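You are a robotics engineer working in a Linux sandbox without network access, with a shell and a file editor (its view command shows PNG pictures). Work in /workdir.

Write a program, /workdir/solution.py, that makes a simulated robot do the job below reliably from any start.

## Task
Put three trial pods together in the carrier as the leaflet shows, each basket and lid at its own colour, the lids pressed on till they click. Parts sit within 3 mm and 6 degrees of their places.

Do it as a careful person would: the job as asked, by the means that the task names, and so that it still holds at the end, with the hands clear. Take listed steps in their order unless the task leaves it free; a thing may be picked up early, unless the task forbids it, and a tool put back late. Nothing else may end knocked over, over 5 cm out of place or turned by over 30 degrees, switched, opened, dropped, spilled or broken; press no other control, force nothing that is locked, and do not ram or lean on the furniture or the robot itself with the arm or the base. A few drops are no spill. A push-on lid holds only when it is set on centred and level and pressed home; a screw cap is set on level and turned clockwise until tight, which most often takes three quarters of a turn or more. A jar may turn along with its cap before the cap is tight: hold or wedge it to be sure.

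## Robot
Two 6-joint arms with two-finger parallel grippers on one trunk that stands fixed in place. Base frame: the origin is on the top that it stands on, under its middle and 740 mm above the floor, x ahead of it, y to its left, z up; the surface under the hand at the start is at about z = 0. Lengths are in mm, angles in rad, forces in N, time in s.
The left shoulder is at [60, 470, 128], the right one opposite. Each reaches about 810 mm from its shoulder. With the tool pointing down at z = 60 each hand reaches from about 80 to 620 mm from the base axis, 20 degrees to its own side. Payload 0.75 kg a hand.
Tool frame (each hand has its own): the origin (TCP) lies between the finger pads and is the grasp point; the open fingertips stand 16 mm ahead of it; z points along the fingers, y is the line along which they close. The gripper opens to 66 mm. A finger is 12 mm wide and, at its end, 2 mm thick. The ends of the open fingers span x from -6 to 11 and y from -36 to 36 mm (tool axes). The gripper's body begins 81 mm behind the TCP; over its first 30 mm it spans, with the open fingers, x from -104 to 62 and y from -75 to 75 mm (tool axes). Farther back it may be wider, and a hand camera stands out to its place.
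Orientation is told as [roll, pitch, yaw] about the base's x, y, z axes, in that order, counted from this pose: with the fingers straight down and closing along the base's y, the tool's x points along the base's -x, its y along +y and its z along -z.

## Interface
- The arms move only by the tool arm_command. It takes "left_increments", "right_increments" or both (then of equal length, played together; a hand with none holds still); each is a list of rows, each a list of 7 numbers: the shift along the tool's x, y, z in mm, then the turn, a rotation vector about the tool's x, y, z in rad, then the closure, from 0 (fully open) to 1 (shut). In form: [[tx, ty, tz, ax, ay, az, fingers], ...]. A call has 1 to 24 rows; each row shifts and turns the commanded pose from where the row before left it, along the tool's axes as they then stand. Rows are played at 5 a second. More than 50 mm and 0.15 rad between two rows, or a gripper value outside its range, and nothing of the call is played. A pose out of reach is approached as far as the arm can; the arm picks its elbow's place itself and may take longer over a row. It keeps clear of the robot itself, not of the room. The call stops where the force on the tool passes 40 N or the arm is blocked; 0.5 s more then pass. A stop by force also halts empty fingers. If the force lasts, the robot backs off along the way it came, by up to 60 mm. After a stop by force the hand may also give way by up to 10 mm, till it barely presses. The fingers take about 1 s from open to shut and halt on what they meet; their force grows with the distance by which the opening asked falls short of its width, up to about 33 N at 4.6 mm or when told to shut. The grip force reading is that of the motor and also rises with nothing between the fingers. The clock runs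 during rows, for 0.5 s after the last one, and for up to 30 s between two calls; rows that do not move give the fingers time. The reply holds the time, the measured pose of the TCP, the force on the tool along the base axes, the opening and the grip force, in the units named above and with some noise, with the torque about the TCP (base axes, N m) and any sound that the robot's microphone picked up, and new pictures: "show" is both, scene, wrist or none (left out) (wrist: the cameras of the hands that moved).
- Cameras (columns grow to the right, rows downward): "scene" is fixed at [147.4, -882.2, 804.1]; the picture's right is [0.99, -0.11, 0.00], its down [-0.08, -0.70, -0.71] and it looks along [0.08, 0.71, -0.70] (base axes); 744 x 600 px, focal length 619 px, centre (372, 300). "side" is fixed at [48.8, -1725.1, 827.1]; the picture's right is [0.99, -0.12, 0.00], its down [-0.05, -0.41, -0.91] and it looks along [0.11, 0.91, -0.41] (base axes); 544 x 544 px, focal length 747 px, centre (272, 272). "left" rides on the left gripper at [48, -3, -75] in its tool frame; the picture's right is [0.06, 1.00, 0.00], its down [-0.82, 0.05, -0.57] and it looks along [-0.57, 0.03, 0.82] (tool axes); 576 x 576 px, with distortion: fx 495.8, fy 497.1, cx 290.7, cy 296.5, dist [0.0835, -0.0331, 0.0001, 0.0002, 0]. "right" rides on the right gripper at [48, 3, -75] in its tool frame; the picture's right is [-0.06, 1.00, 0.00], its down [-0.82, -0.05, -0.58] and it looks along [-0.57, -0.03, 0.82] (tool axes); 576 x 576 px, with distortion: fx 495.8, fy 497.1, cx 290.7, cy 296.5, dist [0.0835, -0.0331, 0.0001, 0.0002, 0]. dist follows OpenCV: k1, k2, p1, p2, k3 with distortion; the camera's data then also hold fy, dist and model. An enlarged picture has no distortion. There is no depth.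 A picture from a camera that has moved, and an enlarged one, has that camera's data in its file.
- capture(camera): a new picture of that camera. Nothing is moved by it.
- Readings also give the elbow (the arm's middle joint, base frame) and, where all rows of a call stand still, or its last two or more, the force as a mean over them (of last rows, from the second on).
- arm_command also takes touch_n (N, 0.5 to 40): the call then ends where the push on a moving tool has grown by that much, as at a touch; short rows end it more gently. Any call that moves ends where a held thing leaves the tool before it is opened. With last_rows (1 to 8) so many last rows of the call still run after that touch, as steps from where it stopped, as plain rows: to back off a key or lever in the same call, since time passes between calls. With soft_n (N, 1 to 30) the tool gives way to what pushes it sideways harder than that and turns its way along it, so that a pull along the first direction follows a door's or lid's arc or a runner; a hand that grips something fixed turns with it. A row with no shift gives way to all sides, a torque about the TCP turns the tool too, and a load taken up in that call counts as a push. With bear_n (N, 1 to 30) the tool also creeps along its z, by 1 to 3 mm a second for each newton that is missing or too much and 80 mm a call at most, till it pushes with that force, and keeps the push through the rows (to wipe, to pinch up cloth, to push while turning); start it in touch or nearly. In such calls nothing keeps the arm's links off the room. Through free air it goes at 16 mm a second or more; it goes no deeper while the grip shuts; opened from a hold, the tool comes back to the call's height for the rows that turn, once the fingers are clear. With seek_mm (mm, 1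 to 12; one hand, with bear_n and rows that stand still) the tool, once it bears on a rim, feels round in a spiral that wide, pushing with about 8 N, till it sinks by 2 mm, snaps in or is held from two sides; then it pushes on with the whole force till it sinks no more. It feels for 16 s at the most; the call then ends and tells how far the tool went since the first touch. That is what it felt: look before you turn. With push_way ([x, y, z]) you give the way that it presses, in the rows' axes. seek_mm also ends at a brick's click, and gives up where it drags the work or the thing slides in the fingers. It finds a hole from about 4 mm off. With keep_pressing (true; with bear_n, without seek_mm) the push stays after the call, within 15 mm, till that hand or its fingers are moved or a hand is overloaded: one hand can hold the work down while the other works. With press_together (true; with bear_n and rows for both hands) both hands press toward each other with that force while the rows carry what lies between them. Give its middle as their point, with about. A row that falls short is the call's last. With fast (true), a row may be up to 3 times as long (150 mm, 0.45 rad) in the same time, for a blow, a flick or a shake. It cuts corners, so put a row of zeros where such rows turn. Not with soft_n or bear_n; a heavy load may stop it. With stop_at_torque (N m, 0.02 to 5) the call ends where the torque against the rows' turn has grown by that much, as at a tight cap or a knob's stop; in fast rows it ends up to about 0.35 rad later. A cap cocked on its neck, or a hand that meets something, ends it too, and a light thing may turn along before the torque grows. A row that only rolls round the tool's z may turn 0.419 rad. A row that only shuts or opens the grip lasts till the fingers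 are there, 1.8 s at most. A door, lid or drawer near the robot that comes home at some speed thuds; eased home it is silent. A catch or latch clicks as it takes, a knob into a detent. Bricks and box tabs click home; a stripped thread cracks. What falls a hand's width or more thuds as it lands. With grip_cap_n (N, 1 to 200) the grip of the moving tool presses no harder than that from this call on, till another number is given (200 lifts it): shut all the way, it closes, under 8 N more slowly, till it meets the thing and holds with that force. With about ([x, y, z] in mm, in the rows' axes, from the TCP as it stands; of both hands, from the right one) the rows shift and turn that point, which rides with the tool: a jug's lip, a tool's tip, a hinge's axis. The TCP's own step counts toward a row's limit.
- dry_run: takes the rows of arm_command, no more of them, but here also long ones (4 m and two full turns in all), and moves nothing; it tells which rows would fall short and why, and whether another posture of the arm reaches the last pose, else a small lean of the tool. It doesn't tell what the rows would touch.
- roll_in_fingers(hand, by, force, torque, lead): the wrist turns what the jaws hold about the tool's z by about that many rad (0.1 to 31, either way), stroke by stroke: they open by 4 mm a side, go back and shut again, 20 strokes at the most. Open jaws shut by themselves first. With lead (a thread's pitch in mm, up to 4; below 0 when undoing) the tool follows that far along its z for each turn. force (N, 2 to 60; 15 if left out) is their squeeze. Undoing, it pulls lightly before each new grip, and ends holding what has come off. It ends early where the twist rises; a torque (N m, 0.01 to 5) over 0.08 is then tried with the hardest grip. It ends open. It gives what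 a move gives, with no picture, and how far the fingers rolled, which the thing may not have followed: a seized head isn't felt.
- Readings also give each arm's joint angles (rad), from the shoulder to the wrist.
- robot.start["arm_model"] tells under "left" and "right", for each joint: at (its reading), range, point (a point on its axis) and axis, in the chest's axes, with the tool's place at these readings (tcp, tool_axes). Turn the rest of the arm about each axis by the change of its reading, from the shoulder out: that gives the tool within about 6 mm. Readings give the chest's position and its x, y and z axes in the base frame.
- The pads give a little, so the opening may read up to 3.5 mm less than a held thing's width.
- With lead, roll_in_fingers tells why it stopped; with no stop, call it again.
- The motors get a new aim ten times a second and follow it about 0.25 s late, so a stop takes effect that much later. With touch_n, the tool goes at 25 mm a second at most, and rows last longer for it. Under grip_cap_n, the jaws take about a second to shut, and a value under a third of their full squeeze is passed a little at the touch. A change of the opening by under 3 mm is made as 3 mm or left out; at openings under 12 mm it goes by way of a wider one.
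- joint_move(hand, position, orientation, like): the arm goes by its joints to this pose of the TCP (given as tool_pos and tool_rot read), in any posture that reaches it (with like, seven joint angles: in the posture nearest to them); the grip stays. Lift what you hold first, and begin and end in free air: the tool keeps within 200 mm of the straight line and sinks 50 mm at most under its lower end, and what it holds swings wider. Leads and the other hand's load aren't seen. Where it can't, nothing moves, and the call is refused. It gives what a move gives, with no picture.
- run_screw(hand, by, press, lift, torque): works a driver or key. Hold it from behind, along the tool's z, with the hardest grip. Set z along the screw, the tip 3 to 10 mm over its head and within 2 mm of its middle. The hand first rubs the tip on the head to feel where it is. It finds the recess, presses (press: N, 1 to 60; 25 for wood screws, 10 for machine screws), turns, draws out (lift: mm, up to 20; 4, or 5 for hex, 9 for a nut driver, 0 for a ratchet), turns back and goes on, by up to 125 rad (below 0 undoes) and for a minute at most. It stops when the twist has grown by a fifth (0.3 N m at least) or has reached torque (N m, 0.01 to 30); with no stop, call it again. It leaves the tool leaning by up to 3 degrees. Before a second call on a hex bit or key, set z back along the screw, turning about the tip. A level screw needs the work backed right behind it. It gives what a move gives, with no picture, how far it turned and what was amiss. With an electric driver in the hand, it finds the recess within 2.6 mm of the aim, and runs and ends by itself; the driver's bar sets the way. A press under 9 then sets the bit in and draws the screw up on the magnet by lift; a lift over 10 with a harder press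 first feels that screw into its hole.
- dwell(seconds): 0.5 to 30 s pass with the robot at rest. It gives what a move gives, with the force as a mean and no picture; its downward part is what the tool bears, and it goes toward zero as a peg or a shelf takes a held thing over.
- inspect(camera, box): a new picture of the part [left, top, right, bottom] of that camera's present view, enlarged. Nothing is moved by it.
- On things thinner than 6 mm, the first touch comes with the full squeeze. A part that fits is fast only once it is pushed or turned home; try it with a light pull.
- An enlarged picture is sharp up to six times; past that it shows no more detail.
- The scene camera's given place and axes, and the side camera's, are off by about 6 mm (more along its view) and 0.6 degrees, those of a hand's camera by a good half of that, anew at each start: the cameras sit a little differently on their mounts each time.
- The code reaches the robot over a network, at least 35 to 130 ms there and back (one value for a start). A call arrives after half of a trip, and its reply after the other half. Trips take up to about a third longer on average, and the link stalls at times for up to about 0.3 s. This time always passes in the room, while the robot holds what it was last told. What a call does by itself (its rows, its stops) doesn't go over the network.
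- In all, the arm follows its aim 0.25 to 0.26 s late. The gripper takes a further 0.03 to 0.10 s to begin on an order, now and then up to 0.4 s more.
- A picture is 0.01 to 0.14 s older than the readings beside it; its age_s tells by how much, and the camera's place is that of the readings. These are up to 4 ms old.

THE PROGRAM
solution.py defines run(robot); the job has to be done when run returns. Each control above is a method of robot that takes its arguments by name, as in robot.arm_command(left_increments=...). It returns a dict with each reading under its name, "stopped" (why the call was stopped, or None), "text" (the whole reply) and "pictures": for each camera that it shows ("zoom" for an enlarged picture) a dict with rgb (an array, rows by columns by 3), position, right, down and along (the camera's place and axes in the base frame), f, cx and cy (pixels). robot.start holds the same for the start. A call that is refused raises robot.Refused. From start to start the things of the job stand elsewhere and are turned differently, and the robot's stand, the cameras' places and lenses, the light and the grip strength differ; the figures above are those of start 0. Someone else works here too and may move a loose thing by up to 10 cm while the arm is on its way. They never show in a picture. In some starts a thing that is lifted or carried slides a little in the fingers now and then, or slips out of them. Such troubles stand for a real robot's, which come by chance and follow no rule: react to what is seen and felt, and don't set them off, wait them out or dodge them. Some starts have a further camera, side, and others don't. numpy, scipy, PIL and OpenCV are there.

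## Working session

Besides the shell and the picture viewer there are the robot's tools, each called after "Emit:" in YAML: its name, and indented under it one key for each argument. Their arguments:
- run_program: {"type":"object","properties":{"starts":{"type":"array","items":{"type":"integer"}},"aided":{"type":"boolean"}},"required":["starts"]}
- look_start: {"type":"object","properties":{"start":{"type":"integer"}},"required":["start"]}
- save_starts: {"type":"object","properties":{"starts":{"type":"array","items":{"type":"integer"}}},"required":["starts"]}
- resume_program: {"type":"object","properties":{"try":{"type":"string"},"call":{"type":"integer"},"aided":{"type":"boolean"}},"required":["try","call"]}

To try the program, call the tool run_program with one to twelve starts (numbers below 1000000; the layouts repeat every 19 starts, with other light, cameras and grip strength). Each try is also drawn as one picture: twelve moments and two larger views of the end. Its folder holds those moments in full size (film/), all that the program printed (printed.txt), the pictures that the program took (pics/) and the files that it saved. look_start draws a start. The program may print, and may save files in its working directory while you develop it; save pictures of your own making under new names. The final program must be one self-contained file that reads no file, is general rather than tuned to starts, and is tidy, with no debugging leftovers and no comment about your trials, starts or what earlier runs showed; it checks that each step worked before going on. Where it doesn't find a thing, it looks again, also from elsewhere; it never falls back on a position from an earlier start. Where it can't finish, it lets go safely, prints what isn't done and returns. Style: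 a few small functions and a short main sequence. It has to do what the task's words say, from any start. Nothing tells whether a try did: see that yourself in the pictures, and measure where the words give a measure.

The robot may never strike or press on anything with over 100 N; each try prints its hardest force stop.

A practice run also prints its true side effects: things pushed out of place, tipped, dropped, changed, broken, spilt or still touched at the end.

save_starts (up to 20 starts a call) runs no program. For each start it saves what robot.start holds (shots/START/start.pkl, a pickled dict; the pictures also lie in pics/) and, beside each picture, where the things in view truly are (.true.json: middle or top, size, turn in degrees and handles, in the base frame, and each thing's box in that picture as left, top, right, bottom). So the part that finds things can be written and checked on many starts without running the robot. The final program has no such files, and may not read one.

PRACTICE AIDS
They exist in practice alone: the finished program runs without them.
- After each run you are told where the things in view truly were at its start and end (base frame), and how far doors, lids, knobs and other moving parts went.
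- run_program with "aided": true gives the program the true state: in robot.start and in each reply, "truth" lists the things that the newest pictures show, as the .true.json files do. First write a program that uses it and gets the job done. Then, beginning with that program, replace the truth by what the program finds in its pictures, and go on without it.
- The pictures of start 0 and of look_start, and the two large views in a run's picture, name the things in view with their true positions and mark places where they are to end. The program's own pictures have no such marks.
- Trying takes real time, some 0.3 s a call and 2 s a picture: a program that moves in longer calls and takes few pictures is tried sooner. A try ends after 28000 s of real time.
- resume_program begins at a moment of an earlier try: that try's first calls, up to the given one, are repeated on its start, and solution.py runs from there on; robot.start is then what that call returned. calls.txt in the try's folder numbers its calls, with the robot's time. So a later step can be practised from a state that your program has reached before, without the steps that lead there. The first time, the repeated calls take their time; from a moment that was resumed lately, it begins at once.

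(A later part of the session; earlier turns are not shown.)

Emit:
run_program:
  starts: [501,502,503,504,505,506,507,508,509,510,511,512]

```text
start 501: the program ran to its end; ended at 579 s after 427 calls; force stops 0; side effects: none; picture: runs/032_start501/film.png
truly, at the start (base frame, mm): empty pod cup middle [421.0, 208.0, 22.0], turned -39.0 degrees; teal filter basket middle [401.0, -333.0, 21.0], turned 33.0 degrees; empty pod cup middle [234.0, 98.0, 22.0], turned -82.0 degrees; brown filter basket middle [255.0, -443.0, 21.0], turned 18.0 degrees; empty pod cup middle [420.0, 5.0, 22.0], turned -74.0 degrees; blue filter basket middle [315.0, -327.0, 21.0], turned -36.0 degrees; teal pod lid middle [172.0, -165.0, 8.0], turned 73.0 degrees; brown pod lid middle [149.0, 49.0, 8.0], turned -96.0 degrees; blue pod lid middle [154.0, -77.0, 8.0], turned -84.0 degrees; pod leaflet middle [574.0, -125.0, 133.0], turned -90.0 degrees
truly, at the end (base frame, mm): empty pod cup middle [310.0, -10.0, 36.0], turned -63.0 degrees; teal filter basket middle [309.0, -10.0, 47.0], turned 71.0 degrees; empty pod cup middle [310.0, -100.0, 36.0], turned -95.0 degrees; brown filter basket middle [310.0, -100.0, 47.0], turned 66.0 degrees; empty pod cup middle [310.0, -190.0, 36.0], turned -79.0 degrees; blue filter basket middle [310.0, -190.0, 47.0], turned -17.0 degrees; teal pod lid middle [310.0, -9.0, 63.0], turned 66.0 degrees; brown pod lid middle [311.0, -100.0, 63.0], turned -120.0 degrees; blue pod lid middle [310.0, -190.0, 62.0], turned -112.0 degrees
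The blue pod is done.
The brown pod is done.
The teal pod is done.

start 502: the program ran to its end; ended at 644 s after 440 calls; force stops 0; side effects: none; picture: runs/032_start502/film.png
truly, at the start (base frame, mm): empty pod cup middle [357.0, 365.0, 22.0], turned -85.0 degrees; teal filter basket middle [480.0, -337.0, 21.0], turned 142.0 degrees; empty pod cup middle [265.0, 165.0, 22.0], turned -31.0 degrees; brown filter basket middle [188.0, -359.0, 21.0], turned 140.0 degrees; empty pod cup middle [176.0, 241.0, 22.0], turned 167.0 degrees; blue filter basket middle [339.0, -300.0, 21.0], turned 29.0 degrees; teal pod lid middle [80.0, -107.0, 8.0], turned -77.0 degrees; brown pod lid middle [82.0, 89.0, 8.0], turned -28.0 degrees; blue pod lid middle [150.0, -20.0, 8.0], turned -12.0 degrees
truly, at the end (base frame, mm): empty pod cup middle [310.0, 40.0, 36.0], turned -127.0 degrees; teal filter basket middle [310.0, 40.0, 47.0], turned -131.0 degrees; empty pod cup middle [310.0, -140.0, 36.0], turned -52.0 degrees; empty pod cup middle [310.0, -50.0, 36.0], turned 164.0 degrees; blue filter basket middle [310.0, -140.0, 47.0], turned 49.0 degrees; teal pod lid middle [310.0, 41.0, 63.0], turned -99.0 degrees; brown pod lid middle [310.0, -50.0, 62.0], turned -56.0 degrees; blue pod lid middle [311.0, -140.0, 63.0], turned -38.0 degrees
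The blue pod is done.
The brown pod is done.
The teal pod is done.

start 503: the program ran to its end; ended at 679 s after 481 calls; force stops 0; side effects: none; picture: runs/032_start503/film.png
truly, at the start (base frame, mm): empty pod cup middle [451.0, 291.0, 22.0], turned -127.0 degrees; teal filter basket middle [506.0, -266.0, 21.0], turned 7.0 degrees; empty pod cup middle [490.0, 5.0, 22.0], turned -28.0 degrees; brown filter basket middle [483.0, -369.0, 21.0], turned 130.0 degrees; empty pod cup middle [342.0, 220.0, 22.0], turned -82.0 degrees; blue filter basket middle [347.0, -379.0, 21.0], turned 96.0 degrees; teal pod lid middle [213.0, -193.0, 8.0], turned -39.0 degrees; brown pod lid middle [222.0, 69.0, 8.0], turned 2.0 degrees; blue pod lid middle [241.0, -93.0, 8.0], turned 128.0 degrees; pod leaflet middle [676.0, -100.0, 133.0], turned -90.0 degrees
truly, at the end (base frame, mm): empty pod cup middle [410.0, -100.0, 36.0], turned -160.0 degrees; teal filter basket middle [411.0, -11.0, 47.0], turned 38.0 degrees; empty pod cup middle [410.0, -190.0, 36.0], turned -35.0 degrees; brown filter basket middle [409.0, -99.0, 47.0], turned 167.0 degrees; empty pod cup middle [410.0, -10.0, 36.0], turned -110.0 degrees; blue filter basket middle [409.0, -191.0, 47.0], turned 115.0 degrees; teal pod lid middle [410.0, -10.0, 63.0], turned -47.0 degrees; brown pod lid middle [410.0, -100.0, 63.0], turned -25.0 degrees; blue pod lid middle [410.0, -190.0, 62.0], turned 101.0 degrees
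Trouble: the empty cup is not where it was
The blue pod is done.
The brown pod is done.
The teal pod is done.

start 504: the program ran to its end; ended at 639 s after 456 calls; force stops 0; side effects: none; picture: runs/032_start504/film.png
truly, at the start (base frame, mm): empty pod cup middle [237.0, 234.0, 22.0], turned -107.0 degrees; teal filter basket middle [404.0, -282.0, 21.0], turned -179.0 degrees; empty pod cup middle [355.0, 173.0, 22.0], turned -28.0 degrees; brown filter basket middle [335.0, -486.0, 21.0], turned 125.0 degrees; empty pod cup middle [177.0, 123.0, 22.0], turned -163.0 degrees; blue filter basket middle [176.0, -345.0, 21.0], turned 169.0 degrees; teal pod lid middle [169.0, -262.0, 8.0], turned 172.0 degrees; brown pod lid middle [111.0, -6.0, 8.0], turned -179.0 degrees; blue pod lid middle [110.0, -181.0, 8.0], turned 176.0 degrees; pod leaflet middle [562.0, -128.0, 133.0], turned -96.0 degrees
truly, at the end (base frame, mm): empty pod cup middle [310.0, -10.0, 36.0], turned -117.0 degrees; teal filter basket middle [311.0, -10.0, 47.0], turned 164.0 degrees; empty pod cup middle [310.0, -100.0, 36.0], turned -50.0 degrees; brown filter basket middle [309.0, -101.0, 47.0], turned -171.0 degrees; empty pod cup middle [310.0, -190.0, 36.0], turned 166.0 degrees; blue filter basket middle [309.0, -190.0, 47.0], turned 166.0 degrees; teal pod lid middle [310.0, -10.0, 62.0], turned 172.0 degrees; brown pod lid middle [310.0, -100.0, 62.0], turned 154.0 degrees; blue pod lid middle [310.0, -190.0, 62.0], turned 146.0 degrees
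The blue pod is done.
The brown pod is done.
The teal pod is done.

start 505: the program ran to its end; ended at 625 s after 441 calls; force stops 0; side effects: none; picture: runs/032_start505/film.png
truly, at the start (base frame, mm): empty pod cup middle [402.0, 316.0, 22.0], turned -119.0 degrees; teal filter basket middle [521.0, -269.0, 21.0], turned -70.0 degrees; empty pod cup middle [506.0, 126.0, 22.0], turned -68.0 degrees; brown filter basket middle [449.0, -336.0, 21.0], turned 91.0 degrees; empty pod cup middle [512.0, -122.0, 22.0], turned -59.0 degrees; blue filter basket middle [343.0, -472.0, 21.0], turned 122.0 degrees; teal pod lid middle [197.0, -257.0, 8.0], turned 106.0 degrees; brown pod lid middle [219.0, -68.0, 8.0], turned 113.0 degrees; blue pod lid middle [217.0, -171.0, 8.0], turned -94.0 degrees; pod leaflet middle [671.0, -80.0, 133.0], turned -92.0 degrees
truly, at the end (base frame, mm): empty pod cup middle [410.0, -9.0, 36.0], turned -150.0 degrees; teal filter basket middle [411.0, -9.0, 47.0], turned -39.0 degrees; empty pod cup middle [409.0, -100.0, 36.0], turned -89.0 degrees; brown filter basket middle [410.0, -100.0, 47.0], turned 123.0 degrees; empty pod cup middle [410.0, -190.0, 36.0], turned -87.0 degrees; blue filter basket middle [410.0, -190.0, 47.0], turned 160.0 degrees; teal pod lid middle [410.0, -9.0, 62.0], turned 101.0 degrees; brown pod lid middle [409.0, -100.0, 63.0], turned 92.0 degrees; blue pod lid middle [410.0, -190.0, 63.0], turned -118.0 degrees
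Trouble: the empty cup is not where it was
The blue pod is done.
The brown pod is done.
The teal pod is done.

start 506: the program ran to its end; ended at 689 s after 477 calls; force stops 0; side effects: none; picture: runs/032_start506/film.png
truly, at the start (base frame, mm): empty pod cup middle [275.0, 133.0, 22.0], turned -78.0 degrees; teal filter basket middle [451.0, -286.0, 21.0], turned -9.0 degrees; empty pod cup middle [545.0, 97.0, 22.0], turned -33.0 degrees; brown filter basket middle [406.0, -380.0, 21.0], turned 124.0 degrees; empty pod cup middle [392.0, 275.0, 22.0], turned 3.0 degrees; blue filter basket middle [294.0, -308.0, 21.0], turned 6.0 degrees; teal pod lid middle [221.0, -101.0, 8.0], turned 113.0 degrees; brown pod lid middle [167.0, 5.0, 8.0], turned 161.0 degrees; blue pod lid middle [260.0, 14.0, 8.0], turned -11.0 degrees; pod leaflet middle [625.0, -211.0, 133.0], turned -80.0 degrees
truly, at the end (base frame, mm): empty pod cup middle [410.0, -190.0, 36.0], turned -110.0 degrees; teal filter basket middle [410.0, -9.0, 47.0], turned 8.0 degrees; empty pod cup middle [410.0, -100.0, 36.0], turned -91.0 degrees; brown filter basket middle [410.0, -100.0, 47.0], turned 154.0 degrees; empty pod cup middle [410.0, -10.0, 36.0], turned -22.0 degrees; blue filter basket middle [410.0, -191.0, 47.0], turned 11.0 degrees; teal pod lid middle [410.0, -10.0, 62.0], turned 97.0 degrees; brown pod lid middle [410.0, -100.0, 63.0], turned 129.0 degrees; blue pod lid middle [410.0, -190.0, 62.0], turned -41.0 degrees; pod leaflet middle [625.0, -211.0, 133.0], turned -80.0 degrees
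The blue pod is done.
The brown pod is done.
The teal pod is done.

start 507: the program ran to its end; ended at 652 s after 459 calls; force stops 0; side effects: none; picture: runs/032_start507/film.png
truly, at the start (base frame, mm): empty pod cup middle [195.0, 169.0, 22.0], turned -120.0 degrees; teal filter basket middle [380.0, -327.0, 21.0], turned -123.0 degrees; empty pod cup middle [347.0, 362.0, 22.0], turned -125.0 degrees; brown filter basket middle [366.0, -464.0, 21.0], turned 82.0 degrees; empty pod cup middle [335.0, 176.0, 22.0], turned -76.0 degrees; blue filter basket middle [198.0, -309.0, 21.0], turned -104.0 degrees; teal pod lid middle [144.0, -206.0, 8.0], turned 87.0 degrees; brown pod lid middle [166.0, 67.0, 8.0], turned -161.0 degrees; blue pod lid middle [132.0, -81.0, 8.0], turned 88.0 degrees; pod leaflet middle [512.0, 2.0, 133.0], turned -91.0 degrees
truly, at the end (base frame, mm): empty pod cup middle [310.0, -141.0, 36.0], turned -150.0 degrees; teal filter basket middle [310.0, 40.0, 47.0], turned -85.0 degrees; empty pod cup middle [310.0, 40.0, 36.0], turned -167.0 degrees; brown filter basket middle [310.0, -49.0, 47.0], turned 133.0 degrees; empty pod cup middle [310.0, -50.0, 36.0], turned -92.0 degrees; blue filter basket middle [310.0, -141.0, 47.0], turned -100.0 degrees; teal pod lid middle [310.0, 40.0, 62.0], turned 78.0 degrees; brown pod lid middle [311.0, -50.0, 63.0], turned 180.0 degrees; blue pod lid middle [310.0, -141.0, 62.0], turned 63.0 degrees
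The blue pod is done.
The brown pod is done.
The teal pod is done.

start 508: the program ran to its end; ended at 628 s after 457 calls; force stops 0; side effects: none; picture: runs/032_start508/film.png
truly, at the start (base frame, mm): empty pod cup middle [519.0, -142.0, 22.0], turned -162.0 degrees; teal filter basket middle [498.0, -304.0, 21.0], turned -76.0 degrees; empty pod cup middle [491.0, 8.0, 22.0], turned 132.0 degrees; brown filter basket middle [375.0, -360.0, 21.0], turned 21.0 degrees; empty pod cup middle [411.0, 168.0, 22.0], turned 148.0 degrees; blue filter basket middle [257.0, -278.0, 21.0], turned -91.0 degrees; teal pod lid middle [178.0, -187.0, 8.0], turned -72.0 degrees; brown pod lid middle [239.0, -13.0, 8.0], turned -49.0 degrees; blue pod lid middle [265.0, -102.0, 8.0], turned 102.0 degrees; pod leaflet middle [666.0, -68.0, 133.0], turned -89.0 degrees
truly, at the end (base frame, mm): empty pod cup middle [410.0, -190.0, 36.0], turned -159.0 degrees; teal filter basket middle [410.0, -10.0, 47.0], turned -44.0 degrees; empty pod cup middle [410.0, -100.0, 36.0], turned 151.0 degrees; brown filter basket middle [410.0, -100.0, 47.0], turned 47.0 degrees; empty pod cup middle [410.0, -10.0, 36.0], turned 137.0 degrees; blue filter basket middle [410.0, -190.0, 47.0], turned -76.0 degrees; teal pod lid middle [410.0, -10.0, 62.0], turned -86.0 degrees; brown pod lid middle [410.0, -100.0, 62.0], turned -73.0 degrees; blue pod lid middle [410.0, -190.0, 63.0], turned 80.0 degrees
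Trouble: the blue basket is not where it was
The blue pod is done.
The brown pod is done.
The teal pod is done.

start 509: the program ran to its end; ended at 628 s after 455 calls; force stops 0; side effects: none; picture: runs/032_start509/film.png
truly, at the start (base frame, mm): empty pod cup middle [239.0, 18.0, 22.0], turned 11.0 degrees; teal filter basket middle [385.0, -301.0, 21.0], turned 84.0 degrees; empty pod cup middle [289.0, 161.0, 22.0], turned -139.0 degrees; brown filter basket middle [290.0, -390.0, 21.0], turned 16.0 degrees; empty pod cup middle [509.0, 187.0, 22.0], turned -21.0 degrees; blue filter basket middle [305.0, -289.0, 21.0], turned -101.0 degrees; teal pod lid middle [198.0, -228.0, 8.0], turned 139.0 degrees; brown pod lid middle [175.0, 143.0, 8.0], turned 109.0 degrees; blue pod lid middle [139.0, 47.0, 8.0], turned -106.0 degrees; pod leaflet middle [597.0, -82.0, 133.0], turned -93.0 degrees
truly, at the end (base frame, mm): empty pod cup middle [360.0, -140.0, 36.0], turned -7.0 degrees; teal filter basket middle [360.0, 39.0, 47.0], turned 106.0 degrees; empty pod cup middle [359.0, -50.0, 36.0], turned -150.0 degrees; brown filter basket middle [359.0, -51.0, 47.0], turned 45.0 degrees; empty pod cup middle [360.0, 40.0, 36.0], turned -44.0 degrees; blue filter basket middle [359.0, -140.0, 47.0], turned -84.0 degrees; teal pod lid middle [360.0, 40.0, 62.0], turned 139.0 degrees; brown pod lid middle [359.0, -50.0, 62.0], turned 81.0 degrees; blue pod lid middle [360.0, -140.0, 63.0], turned -140.0 degrees
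The blue pod is done.
The brown pod is done.
The teal pod is done.

start 510: the program ran to its end; ended at 601 s after 440 calls; force stops 0; side effects: none; picture: runs/032_start510/film.png
truly, at the start (base frame, mm): empty pod cup middle [115.0, 52.0, 22.0], turned 43.0 degrees; teal filter basket middle [503.0, -218.0, 21.0], turned 157.0 degrees; empty pod cup middle [447.0, 232.0, 22.0], turned -41.0 degrees; brown filter basket middle [452.0, -291.0, 21.0], turned 177.0 degrees; empty pod cup middle [353.0, 243.0, 22.0], turned 137.0 degrees; blue filter basket middle [322.0, -188.0, 21.0], turned 68.0 degrees; teal pod lid middle [303.0, -281.0, 8.0], turned 163.0 degrees; brown pod lid middle [272.0, -34.0, 8.0], turned -97.0 degrees; blue pod lid middle [164.0, -70.0, 8.0], turned 58.0 degrees; pod leaflet middle [672.0, -65.0, 133.0], turned -89.0 degrees
truly, at the end (base frame, mm): empty pod cup middle [410.0, -90.0, 36.0], turned 4.0 degrees; teal filter basket middle [410.0, 90.0, 47.0], turned -172.0 degrees; empty pod cup middle [409.0, 0.0, 36.0], turned -59.0 degrees; brown filter basket middle [409.0, 1.0, 47.0], turned -149.0 degrees; empty pod cup middle [410.0, 90.0, 36.0], turned 126.0 degrees; blue filter basket middle [410.0, -89.0, 47.0], turned 63.0 degrees; teal pod lid middle [410.0, 90.0, 63.0], turned 163.0 degrees; brown pod lid middle [409.0, 0.0, 62.0], turned -113.0 degrees; blue pod lid middle [410.0, -90.0, 63.0], turned 31.0 degrees
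The blue pod is done.
The brown pod is done.
The teal pod is done.

start 511: the program ran to its end; ended at 561 s after 421 calls; force stops 0; side effects: none; picture: runs/032_start511/film.png
truly, at the start (base frame, mm): empty pod cup middle [232.0, 175.0, 22.0], turned 178.0 degrees; teal filter basket middle [471.0, -341.0, 21.0], turned -115.0 degrees; empty pod cup middle [167.0, 294.0, 22.0], turned -42.0 degrees; brown filter basket middle [348.0, -384.0, 21.0], turned -156.0 degrees; empty pod cup middle [368.0, 146.0, 22.0], turned -119.0 degrees; blue filter basket middle [325.0, -299.0, 21.0], turned 30.0 degrees; teal pod lid middle [105.0, -184.0, 8.0], turned 58.0 degrees; brown pod lid middle [166.0, -38.0, 8.0], turned 171.0 degrees; blue pod lid middle [205.0, -135.0, 8.0], turned 42.0 degrees; pod leaflet middle [556.0, -54.0, 133.0], turned -95.0 degrees
truly, at the end (base frame, mm): empty pod cup middle [310.0, -50.0, 36.0], turned 173.0 degrees; teal filter basket middle [311.0, 41.0, 47.0], turned -74.0 degrees; empty pod cup middle [310.0, 40.0, 36.0], turned -45.0 degrees; brown filter basket middle [310.0, -50.0, 47.0], turned -106.0 degrees; empty pod cup middle [310.0, -140.0, 36.0], turned -140.0 degrees; blue filter basket middle [311.0, -140.0, 47.0], turned 43.0 degrees; teal pod lid middle [310.0, 40.0, 63.0], turned 41.0 degrees; brown pod lid middle [309.0, -50.0, 63.0], turned 154.0 degrees; blue pod lid middle [310.0, -140.0, 63.0], turned 97.0 degrees
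The blue pod is done.
The brown pod is done.
The teal pod is done.

start 512: the program ran to its end; ended at 623 s after 449 calls; force stops 0; side effects: none; picture: runs/032_start512/film.png
truly, at the start (base frame, mm): empty pod cup middle [362.0, -88.0, 22.0], turned -15.0 degrees; teal filter basket middle [358.0, -253.0, 21.0], turned -127.0 degrees; empty pod cup middle [391.0, 214.0, 22.0], turned -3.0 degrees; brown filter basket middle [416.0, -355.0, 21.0], turned -171.0 degrees; empty pod cup middle [351.0, 107.0, 22.0], turned -135.0 degrees; blue filter basket middle [130.0, -342.0, 21.0], turned -89.0 degrees; teal pod lid middle [80.0, -235.0, 8.0], turned -57.0 degrees; brown pod lid middle [113.0, 33.0, 8.0], turned 159.0 degrees; blue pod lid middle [78.0, -140.0, 8.0], turned 146.0 degrees; pod leaflet middle [512.0, -89.0, 133.0], turned -90.0 degrees
truly, at the end (base frame, mm): empty pod cup middle [260.0, -190.0, 36.0], turned -50.0 degrees; teal filter basket middle [259.0, -10.0, 47.0], turned -149.0 degrees; empty pod cup middle [260.0, -10.0, 36.0], turned -29.0 degrees; brown filter basket middle [259.0, -100.0, 47.0], turned -127.0 degrees; empty pod cup middle [260.0, -100.0, 36.0], turned -156.0 degrees; blue filter basket middle [260.0, -190.0, 47.0], turned -99.0 degrees; teal pod lid middle [260.0, -10.0, 62.0], turned -74.0 degrees; brown pod lid middle [260.0, -100.0, 63.0], turned 136.0 degrees; blue pod lid middle [260.0, -190.0, 62.0], turned 114.0 degrees
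Trouble: the empty cup is not where it was
The blue pod is done.
The brown pod is done.
The teal pod is done.
```

View /workdir/runs/032_start502/film.png

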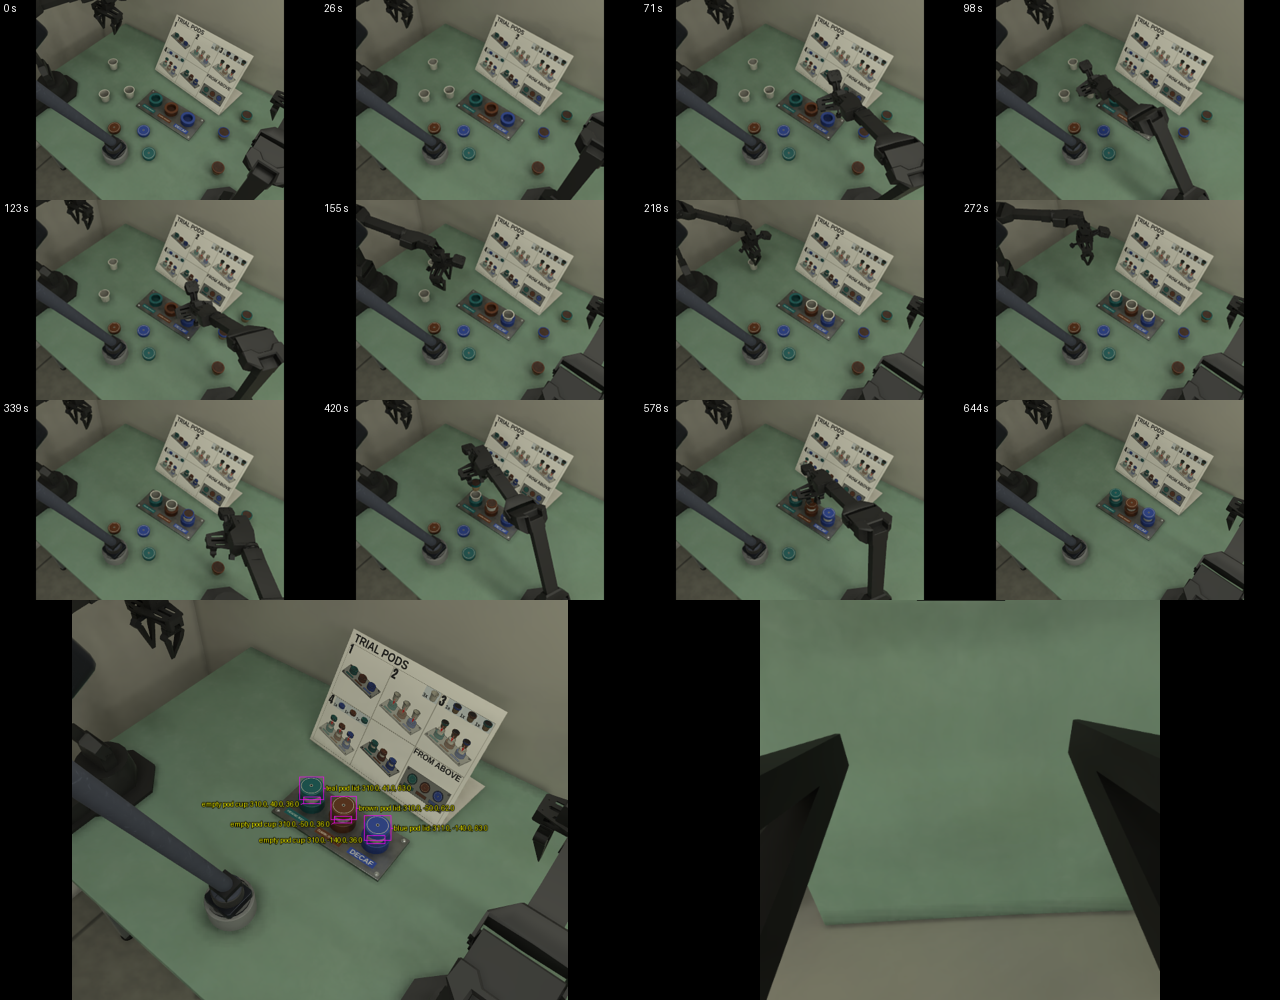

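View /workdir/runs/032_start508/film.png

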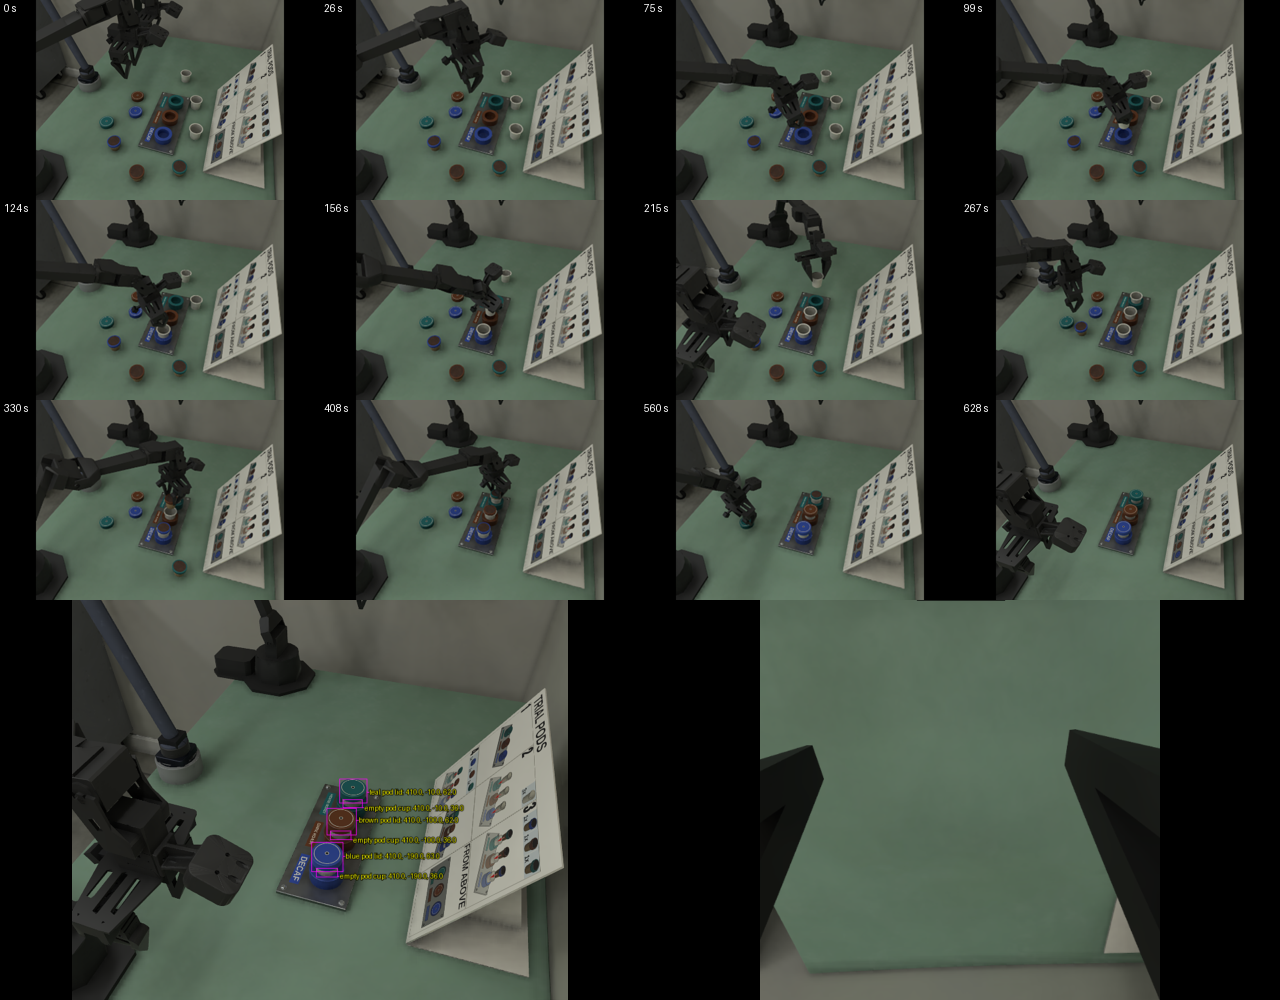

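```bash
cd /workdir && ls runs/032_start502 && ls runs/032_start502/pics | grep png | tr '\n' ' ' && head -c 1500 runs/032_start502/calls.txt; echo; for r in runs/032_*; do echo $r $(grep -c -i "snap\|click" $r/calls.txt) $(grep -c -i "thud" $r/calls.txt) $(grep -c bear_n $r/calls.txt); done; cat mont.py
```

```text
calls.txt
film
film.png
pics
printed.txt
solution.py
000_left.png 000_right.png 000_scene.png 000_side.png 003_right.png 006_right.png 008_right.png 010_right.png 014_right.png 016_right.png 019_right.png 021_right.png 024_right.png 027_left.png 030_left.png 032_left.png 035_left.png 038_left.png 041_left.png 043_left.png 045_left.png 048_left.png 057_right.png 064_right.png 068_right.png 083_right.png 090_right.png 109_right.png 121_left.png 126_left.png 128_left.png 139_left.png 146_left.png 161_left.png 167_left.png 171_left.png 173_left.png 184_left.png 195_left.png 213_left.png 223_right.png 225_right.png 235_right.png 242_right.png 258_right.png 264_right.png 269_right.png 271_right.png 281_right.png 286_right.png 299_right.png 306_right.png 313_right.png 315_right.png 327_right.png 332_right.png 347_right.png 353_right.png 355_right.png 368_right.png 374_right.png 387_right.png 394_right.png 397_right.png 411_right.png 418_right.png 433_right.png 448_right.png 454_right.png 456_right.png 466_right.png 471_right.png 484_right.png 1 2.3 s arm_command
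2 4.6 s arm_command
3 4.7 s capture
4 7.0 s arm_command
5 7.2 s capture
6 9.5 s arm_command
7 9.6 s capture
8 11.7 s arm_command
9 11.9 s capture
10 14.4 s arm_command
11 16.1 s arm_command
12 16.2 s capture
13 18.6 s arm_command
14 18.7 s capture
15 21.1 s arm_command
16 21.2 s capture
17 23.5 s arm_command
18 23.7 s capture
19 26.1 s arm_command
20 26.2 s capture
21 28.9 s arm_command
22 30.9 s arm_command
23 31.1 s capture
24 33.4 s arm_command
25 33.5 s capture
26 35.8 s arm_command
27 36.0 s capture
28 38.1 s arm_command
29 38.2 s capture
30 40.7 s arm_command
31 42.4 s arm_command
32 42.5 s capture
33 44.9 s arm_command
34 45.0 s capture
35 47.3 s arm_command
36 47.5 s capture
37 49.8 s arm_command
38 49.9 s capture
39 52.2 s arm_command
40 52.3 s capture
41 65.7 s arm_command
42 65.9 s dry_run
43 66.0 s dry_run
44 68.5 s arm_command
45 70.9 s arm_command
46 72.8 s arm_command
47 72.9 s capture
48 75.5 s arm_command
49 77.9 s arm_command
50 79.5 s arm_command
51 81.3 s arm_command
52 82.8 s arm_command
53 82.9 s capture
54 84.7 s arm_command
55 86.1 s arm_command
56 86.2 s capture
57 87.9 s arm_command
58 89.4 s arm_command
59 90.8 s arm_command
60 92.2 s arm_command
61 93.7 s arm_command
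62 95.1 s arm_command
63 97.5 s arm_command
64 99.6 s arm_command
65 101.0 s arm_command
66 103.5 s arm_command
67 105.7 s arm_command
68 105.9 s capture
69 107.8 s arm_command
70 109.5 s arm_command
71 110.9 s arm_command
72 112.3 s arm_command
73 113.8 s arm_comma
runs/032_start501 0 0 0
runs/032_start502 0 0 0
runs/032_start503 0 0 0
runs/032_start504 0 0 0
runs/032_start505 0 0 0
runs/032_start506 0 0 0
runs/032_start507 0 0 0
runs/032_start508 0 0 0
runs/032_start509 0 0 0
runs/032_start510 0 0 0
runs/032_start511 0 0 0
runs/032_start512 0 0 0
import sys, cv2, numpy as np
def montage(ims, cols, w=None):
    h0=max(i.shape[0] for i in ims); w0=max(i.shape[1] for i in ims)
    rows=(len(ims)+cols-1)//cols
    M=np.zeros((rows*h0,cols*w0,3),np.uint8)
    for k,i in enumerate(ims):
        r,c=divmod(k,cols); M[r*h0:r*h0+i.shape[0],c*w0:c*w0+i.shape[1]]=i
    if w: M=cv2.resize(M,(w,int(M.shape[0]*w/M.shape[1])),interpolation=cv2.INTER_AREA)
    return M
if __name__=='__main__':
    out,cols,w=sys.argv[1],int(sys.argv[2]),int(sys.argv[3])
    ims=[]
    for f in sys.argv[4:]:
        i=cv2.imread(f); cv2.putText(i,f[-30:],(5,18),0,0.6,(0,255,255),1); ims.append(i)
    cv2.imwrite(out,montage(ims,cols,w or None))
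```

```bash
cd /workdir && for s in 503 505 512; do ls runs/032_start$s/film | tr '\n' ' '; echo; ls runs/032_start$s/pics | grep png | sed -n 23,48p | tr '\n' ' '; echo; done; python mont.py tmp/m502.png 3 1200 runs/032_start502/pics/{264_right,306_right,353_right}.png
```

```text
00_0s.png 01_28s.png 02_74s.png 03_98s.png 04_122s.png 05_172s.png 06_215s.png 07_300s.png 08_374s.png 09_464s.png 10_637s.png 11_679s.png 
059_right.png 065_right.png 067_right.png 080_right.png 089_right.png 107_right.png 120_left.png 125_left.png 127_left.png 130_left.png 133_left.png 136_left.png 140_left.png 146_left.png 149_left.png 160_left.png 167_left.png 184_left.png 191_left.png 196_left.png 198_left.png 208_left.png 215_left.png 228_left.png 237_right.png 239_right.png 
00_0s.png 01_27s.png 02_53s.png 03_97s.png 04_121s.png 05_152s.png 06_191s.png 07_239s.png 08_297s.png 09_409s.png 10_505s.png 11_625s.png 
059_right.png 064_right.png 067_right.png 075_right.png 077_right.png 089_right.png 096_right.png 114_right.png 127_left.png 131_left.png 134_left.png 145_left.png 154_left.png 170_left.png 175_left.png 180_left.png 182_left.png 195_left.png 202_left.png 215_left.png 224_right.png 226_right.png 236_right.png 243_right.png 259_right.png 265_right.png 
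00_0s.png 01_25s.png 02_51s.png 03_98s.png 04_122s.png 05_153s.png 06_191s.png 07_240s.png 08_299s.png 09_413s.png 10_514s.png 11_623s.png 
060_right.png 063_right.png 066_right.png 076_right.png 086_right.png 099_right.png 112_left.png 117_left.png 120_left.png 126_left.png 128_left.png 142_left.png 148_left.png 168_left.png 174_left.png 178_left.png 180_left.png 191_left.png 198_left.png 213_left.png 223_right.png 225_right.png 235_right.png 242_right.png 254_right.png 259_right.png 
```

View /workdir/tmp/m502.png

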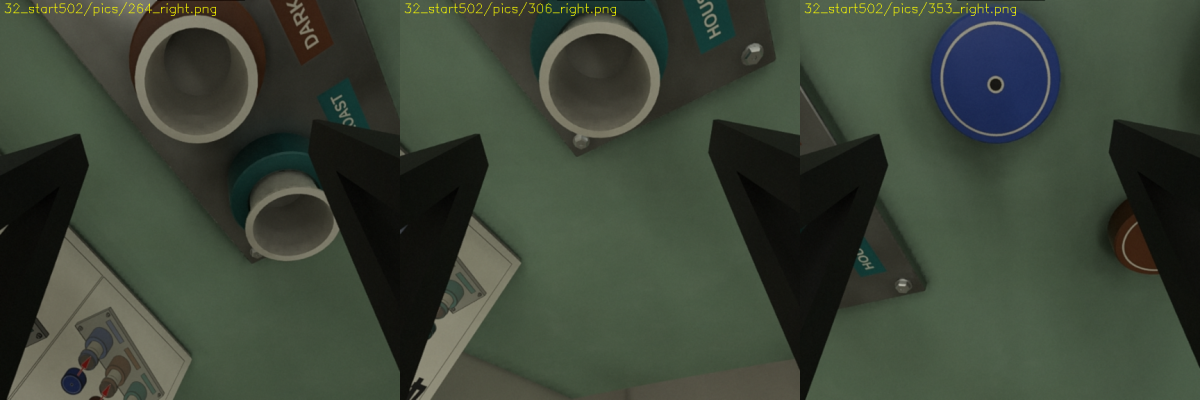

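View /workdir/runs/032_start503/film.png

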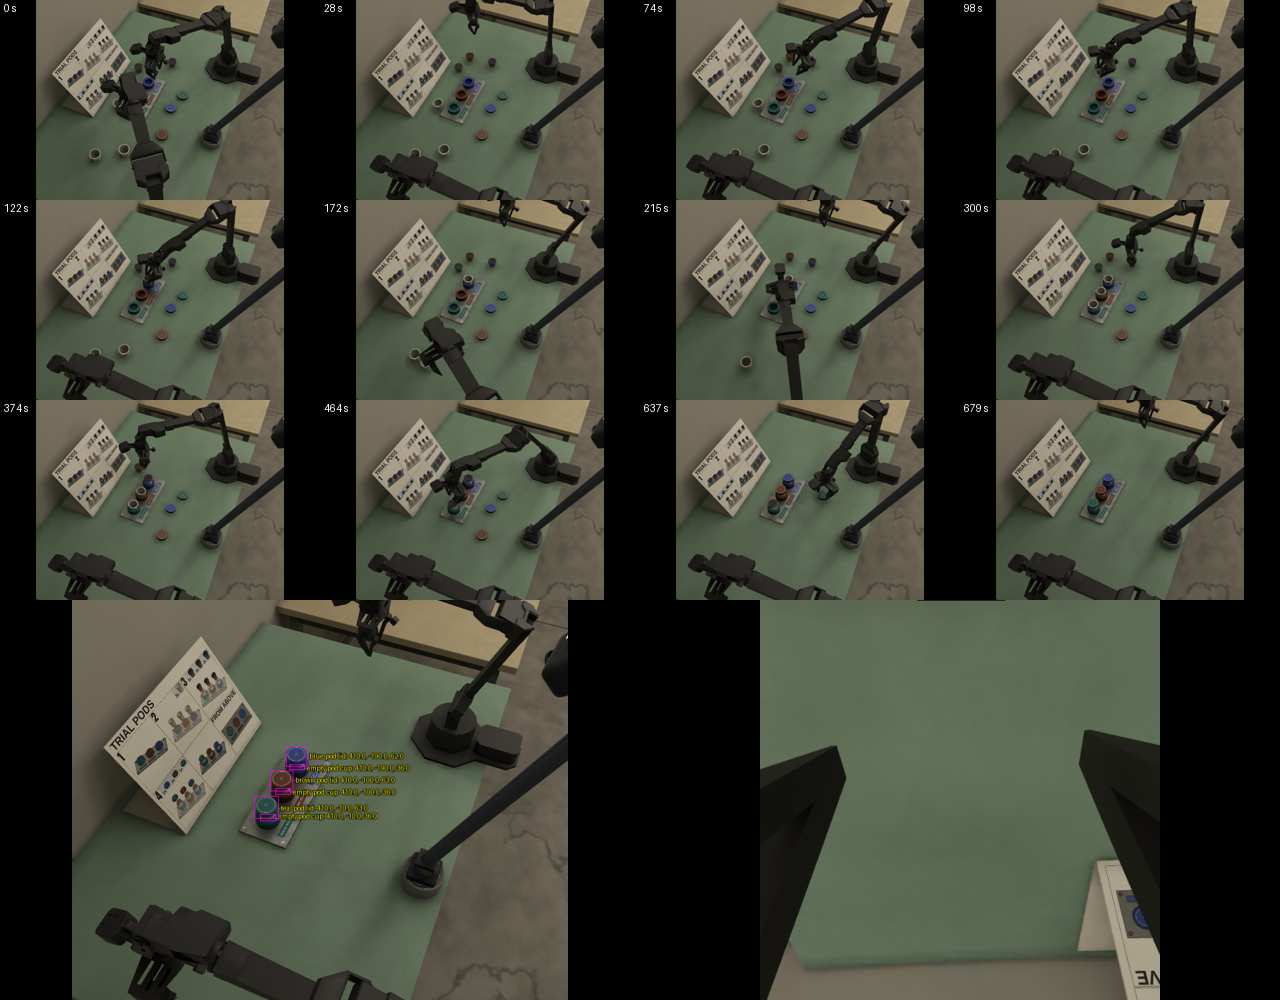

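```bash
cd /workdir && python mont.py tmp/m502.png 3 1200 runs/032_start502/pics/299_right.png runs/032_start505/pics/{067,075}_right.png runs/032_start512/pics/{117,120}_left.png runs/032_start503/pics/125_left.png
```

```text
(no output)
```

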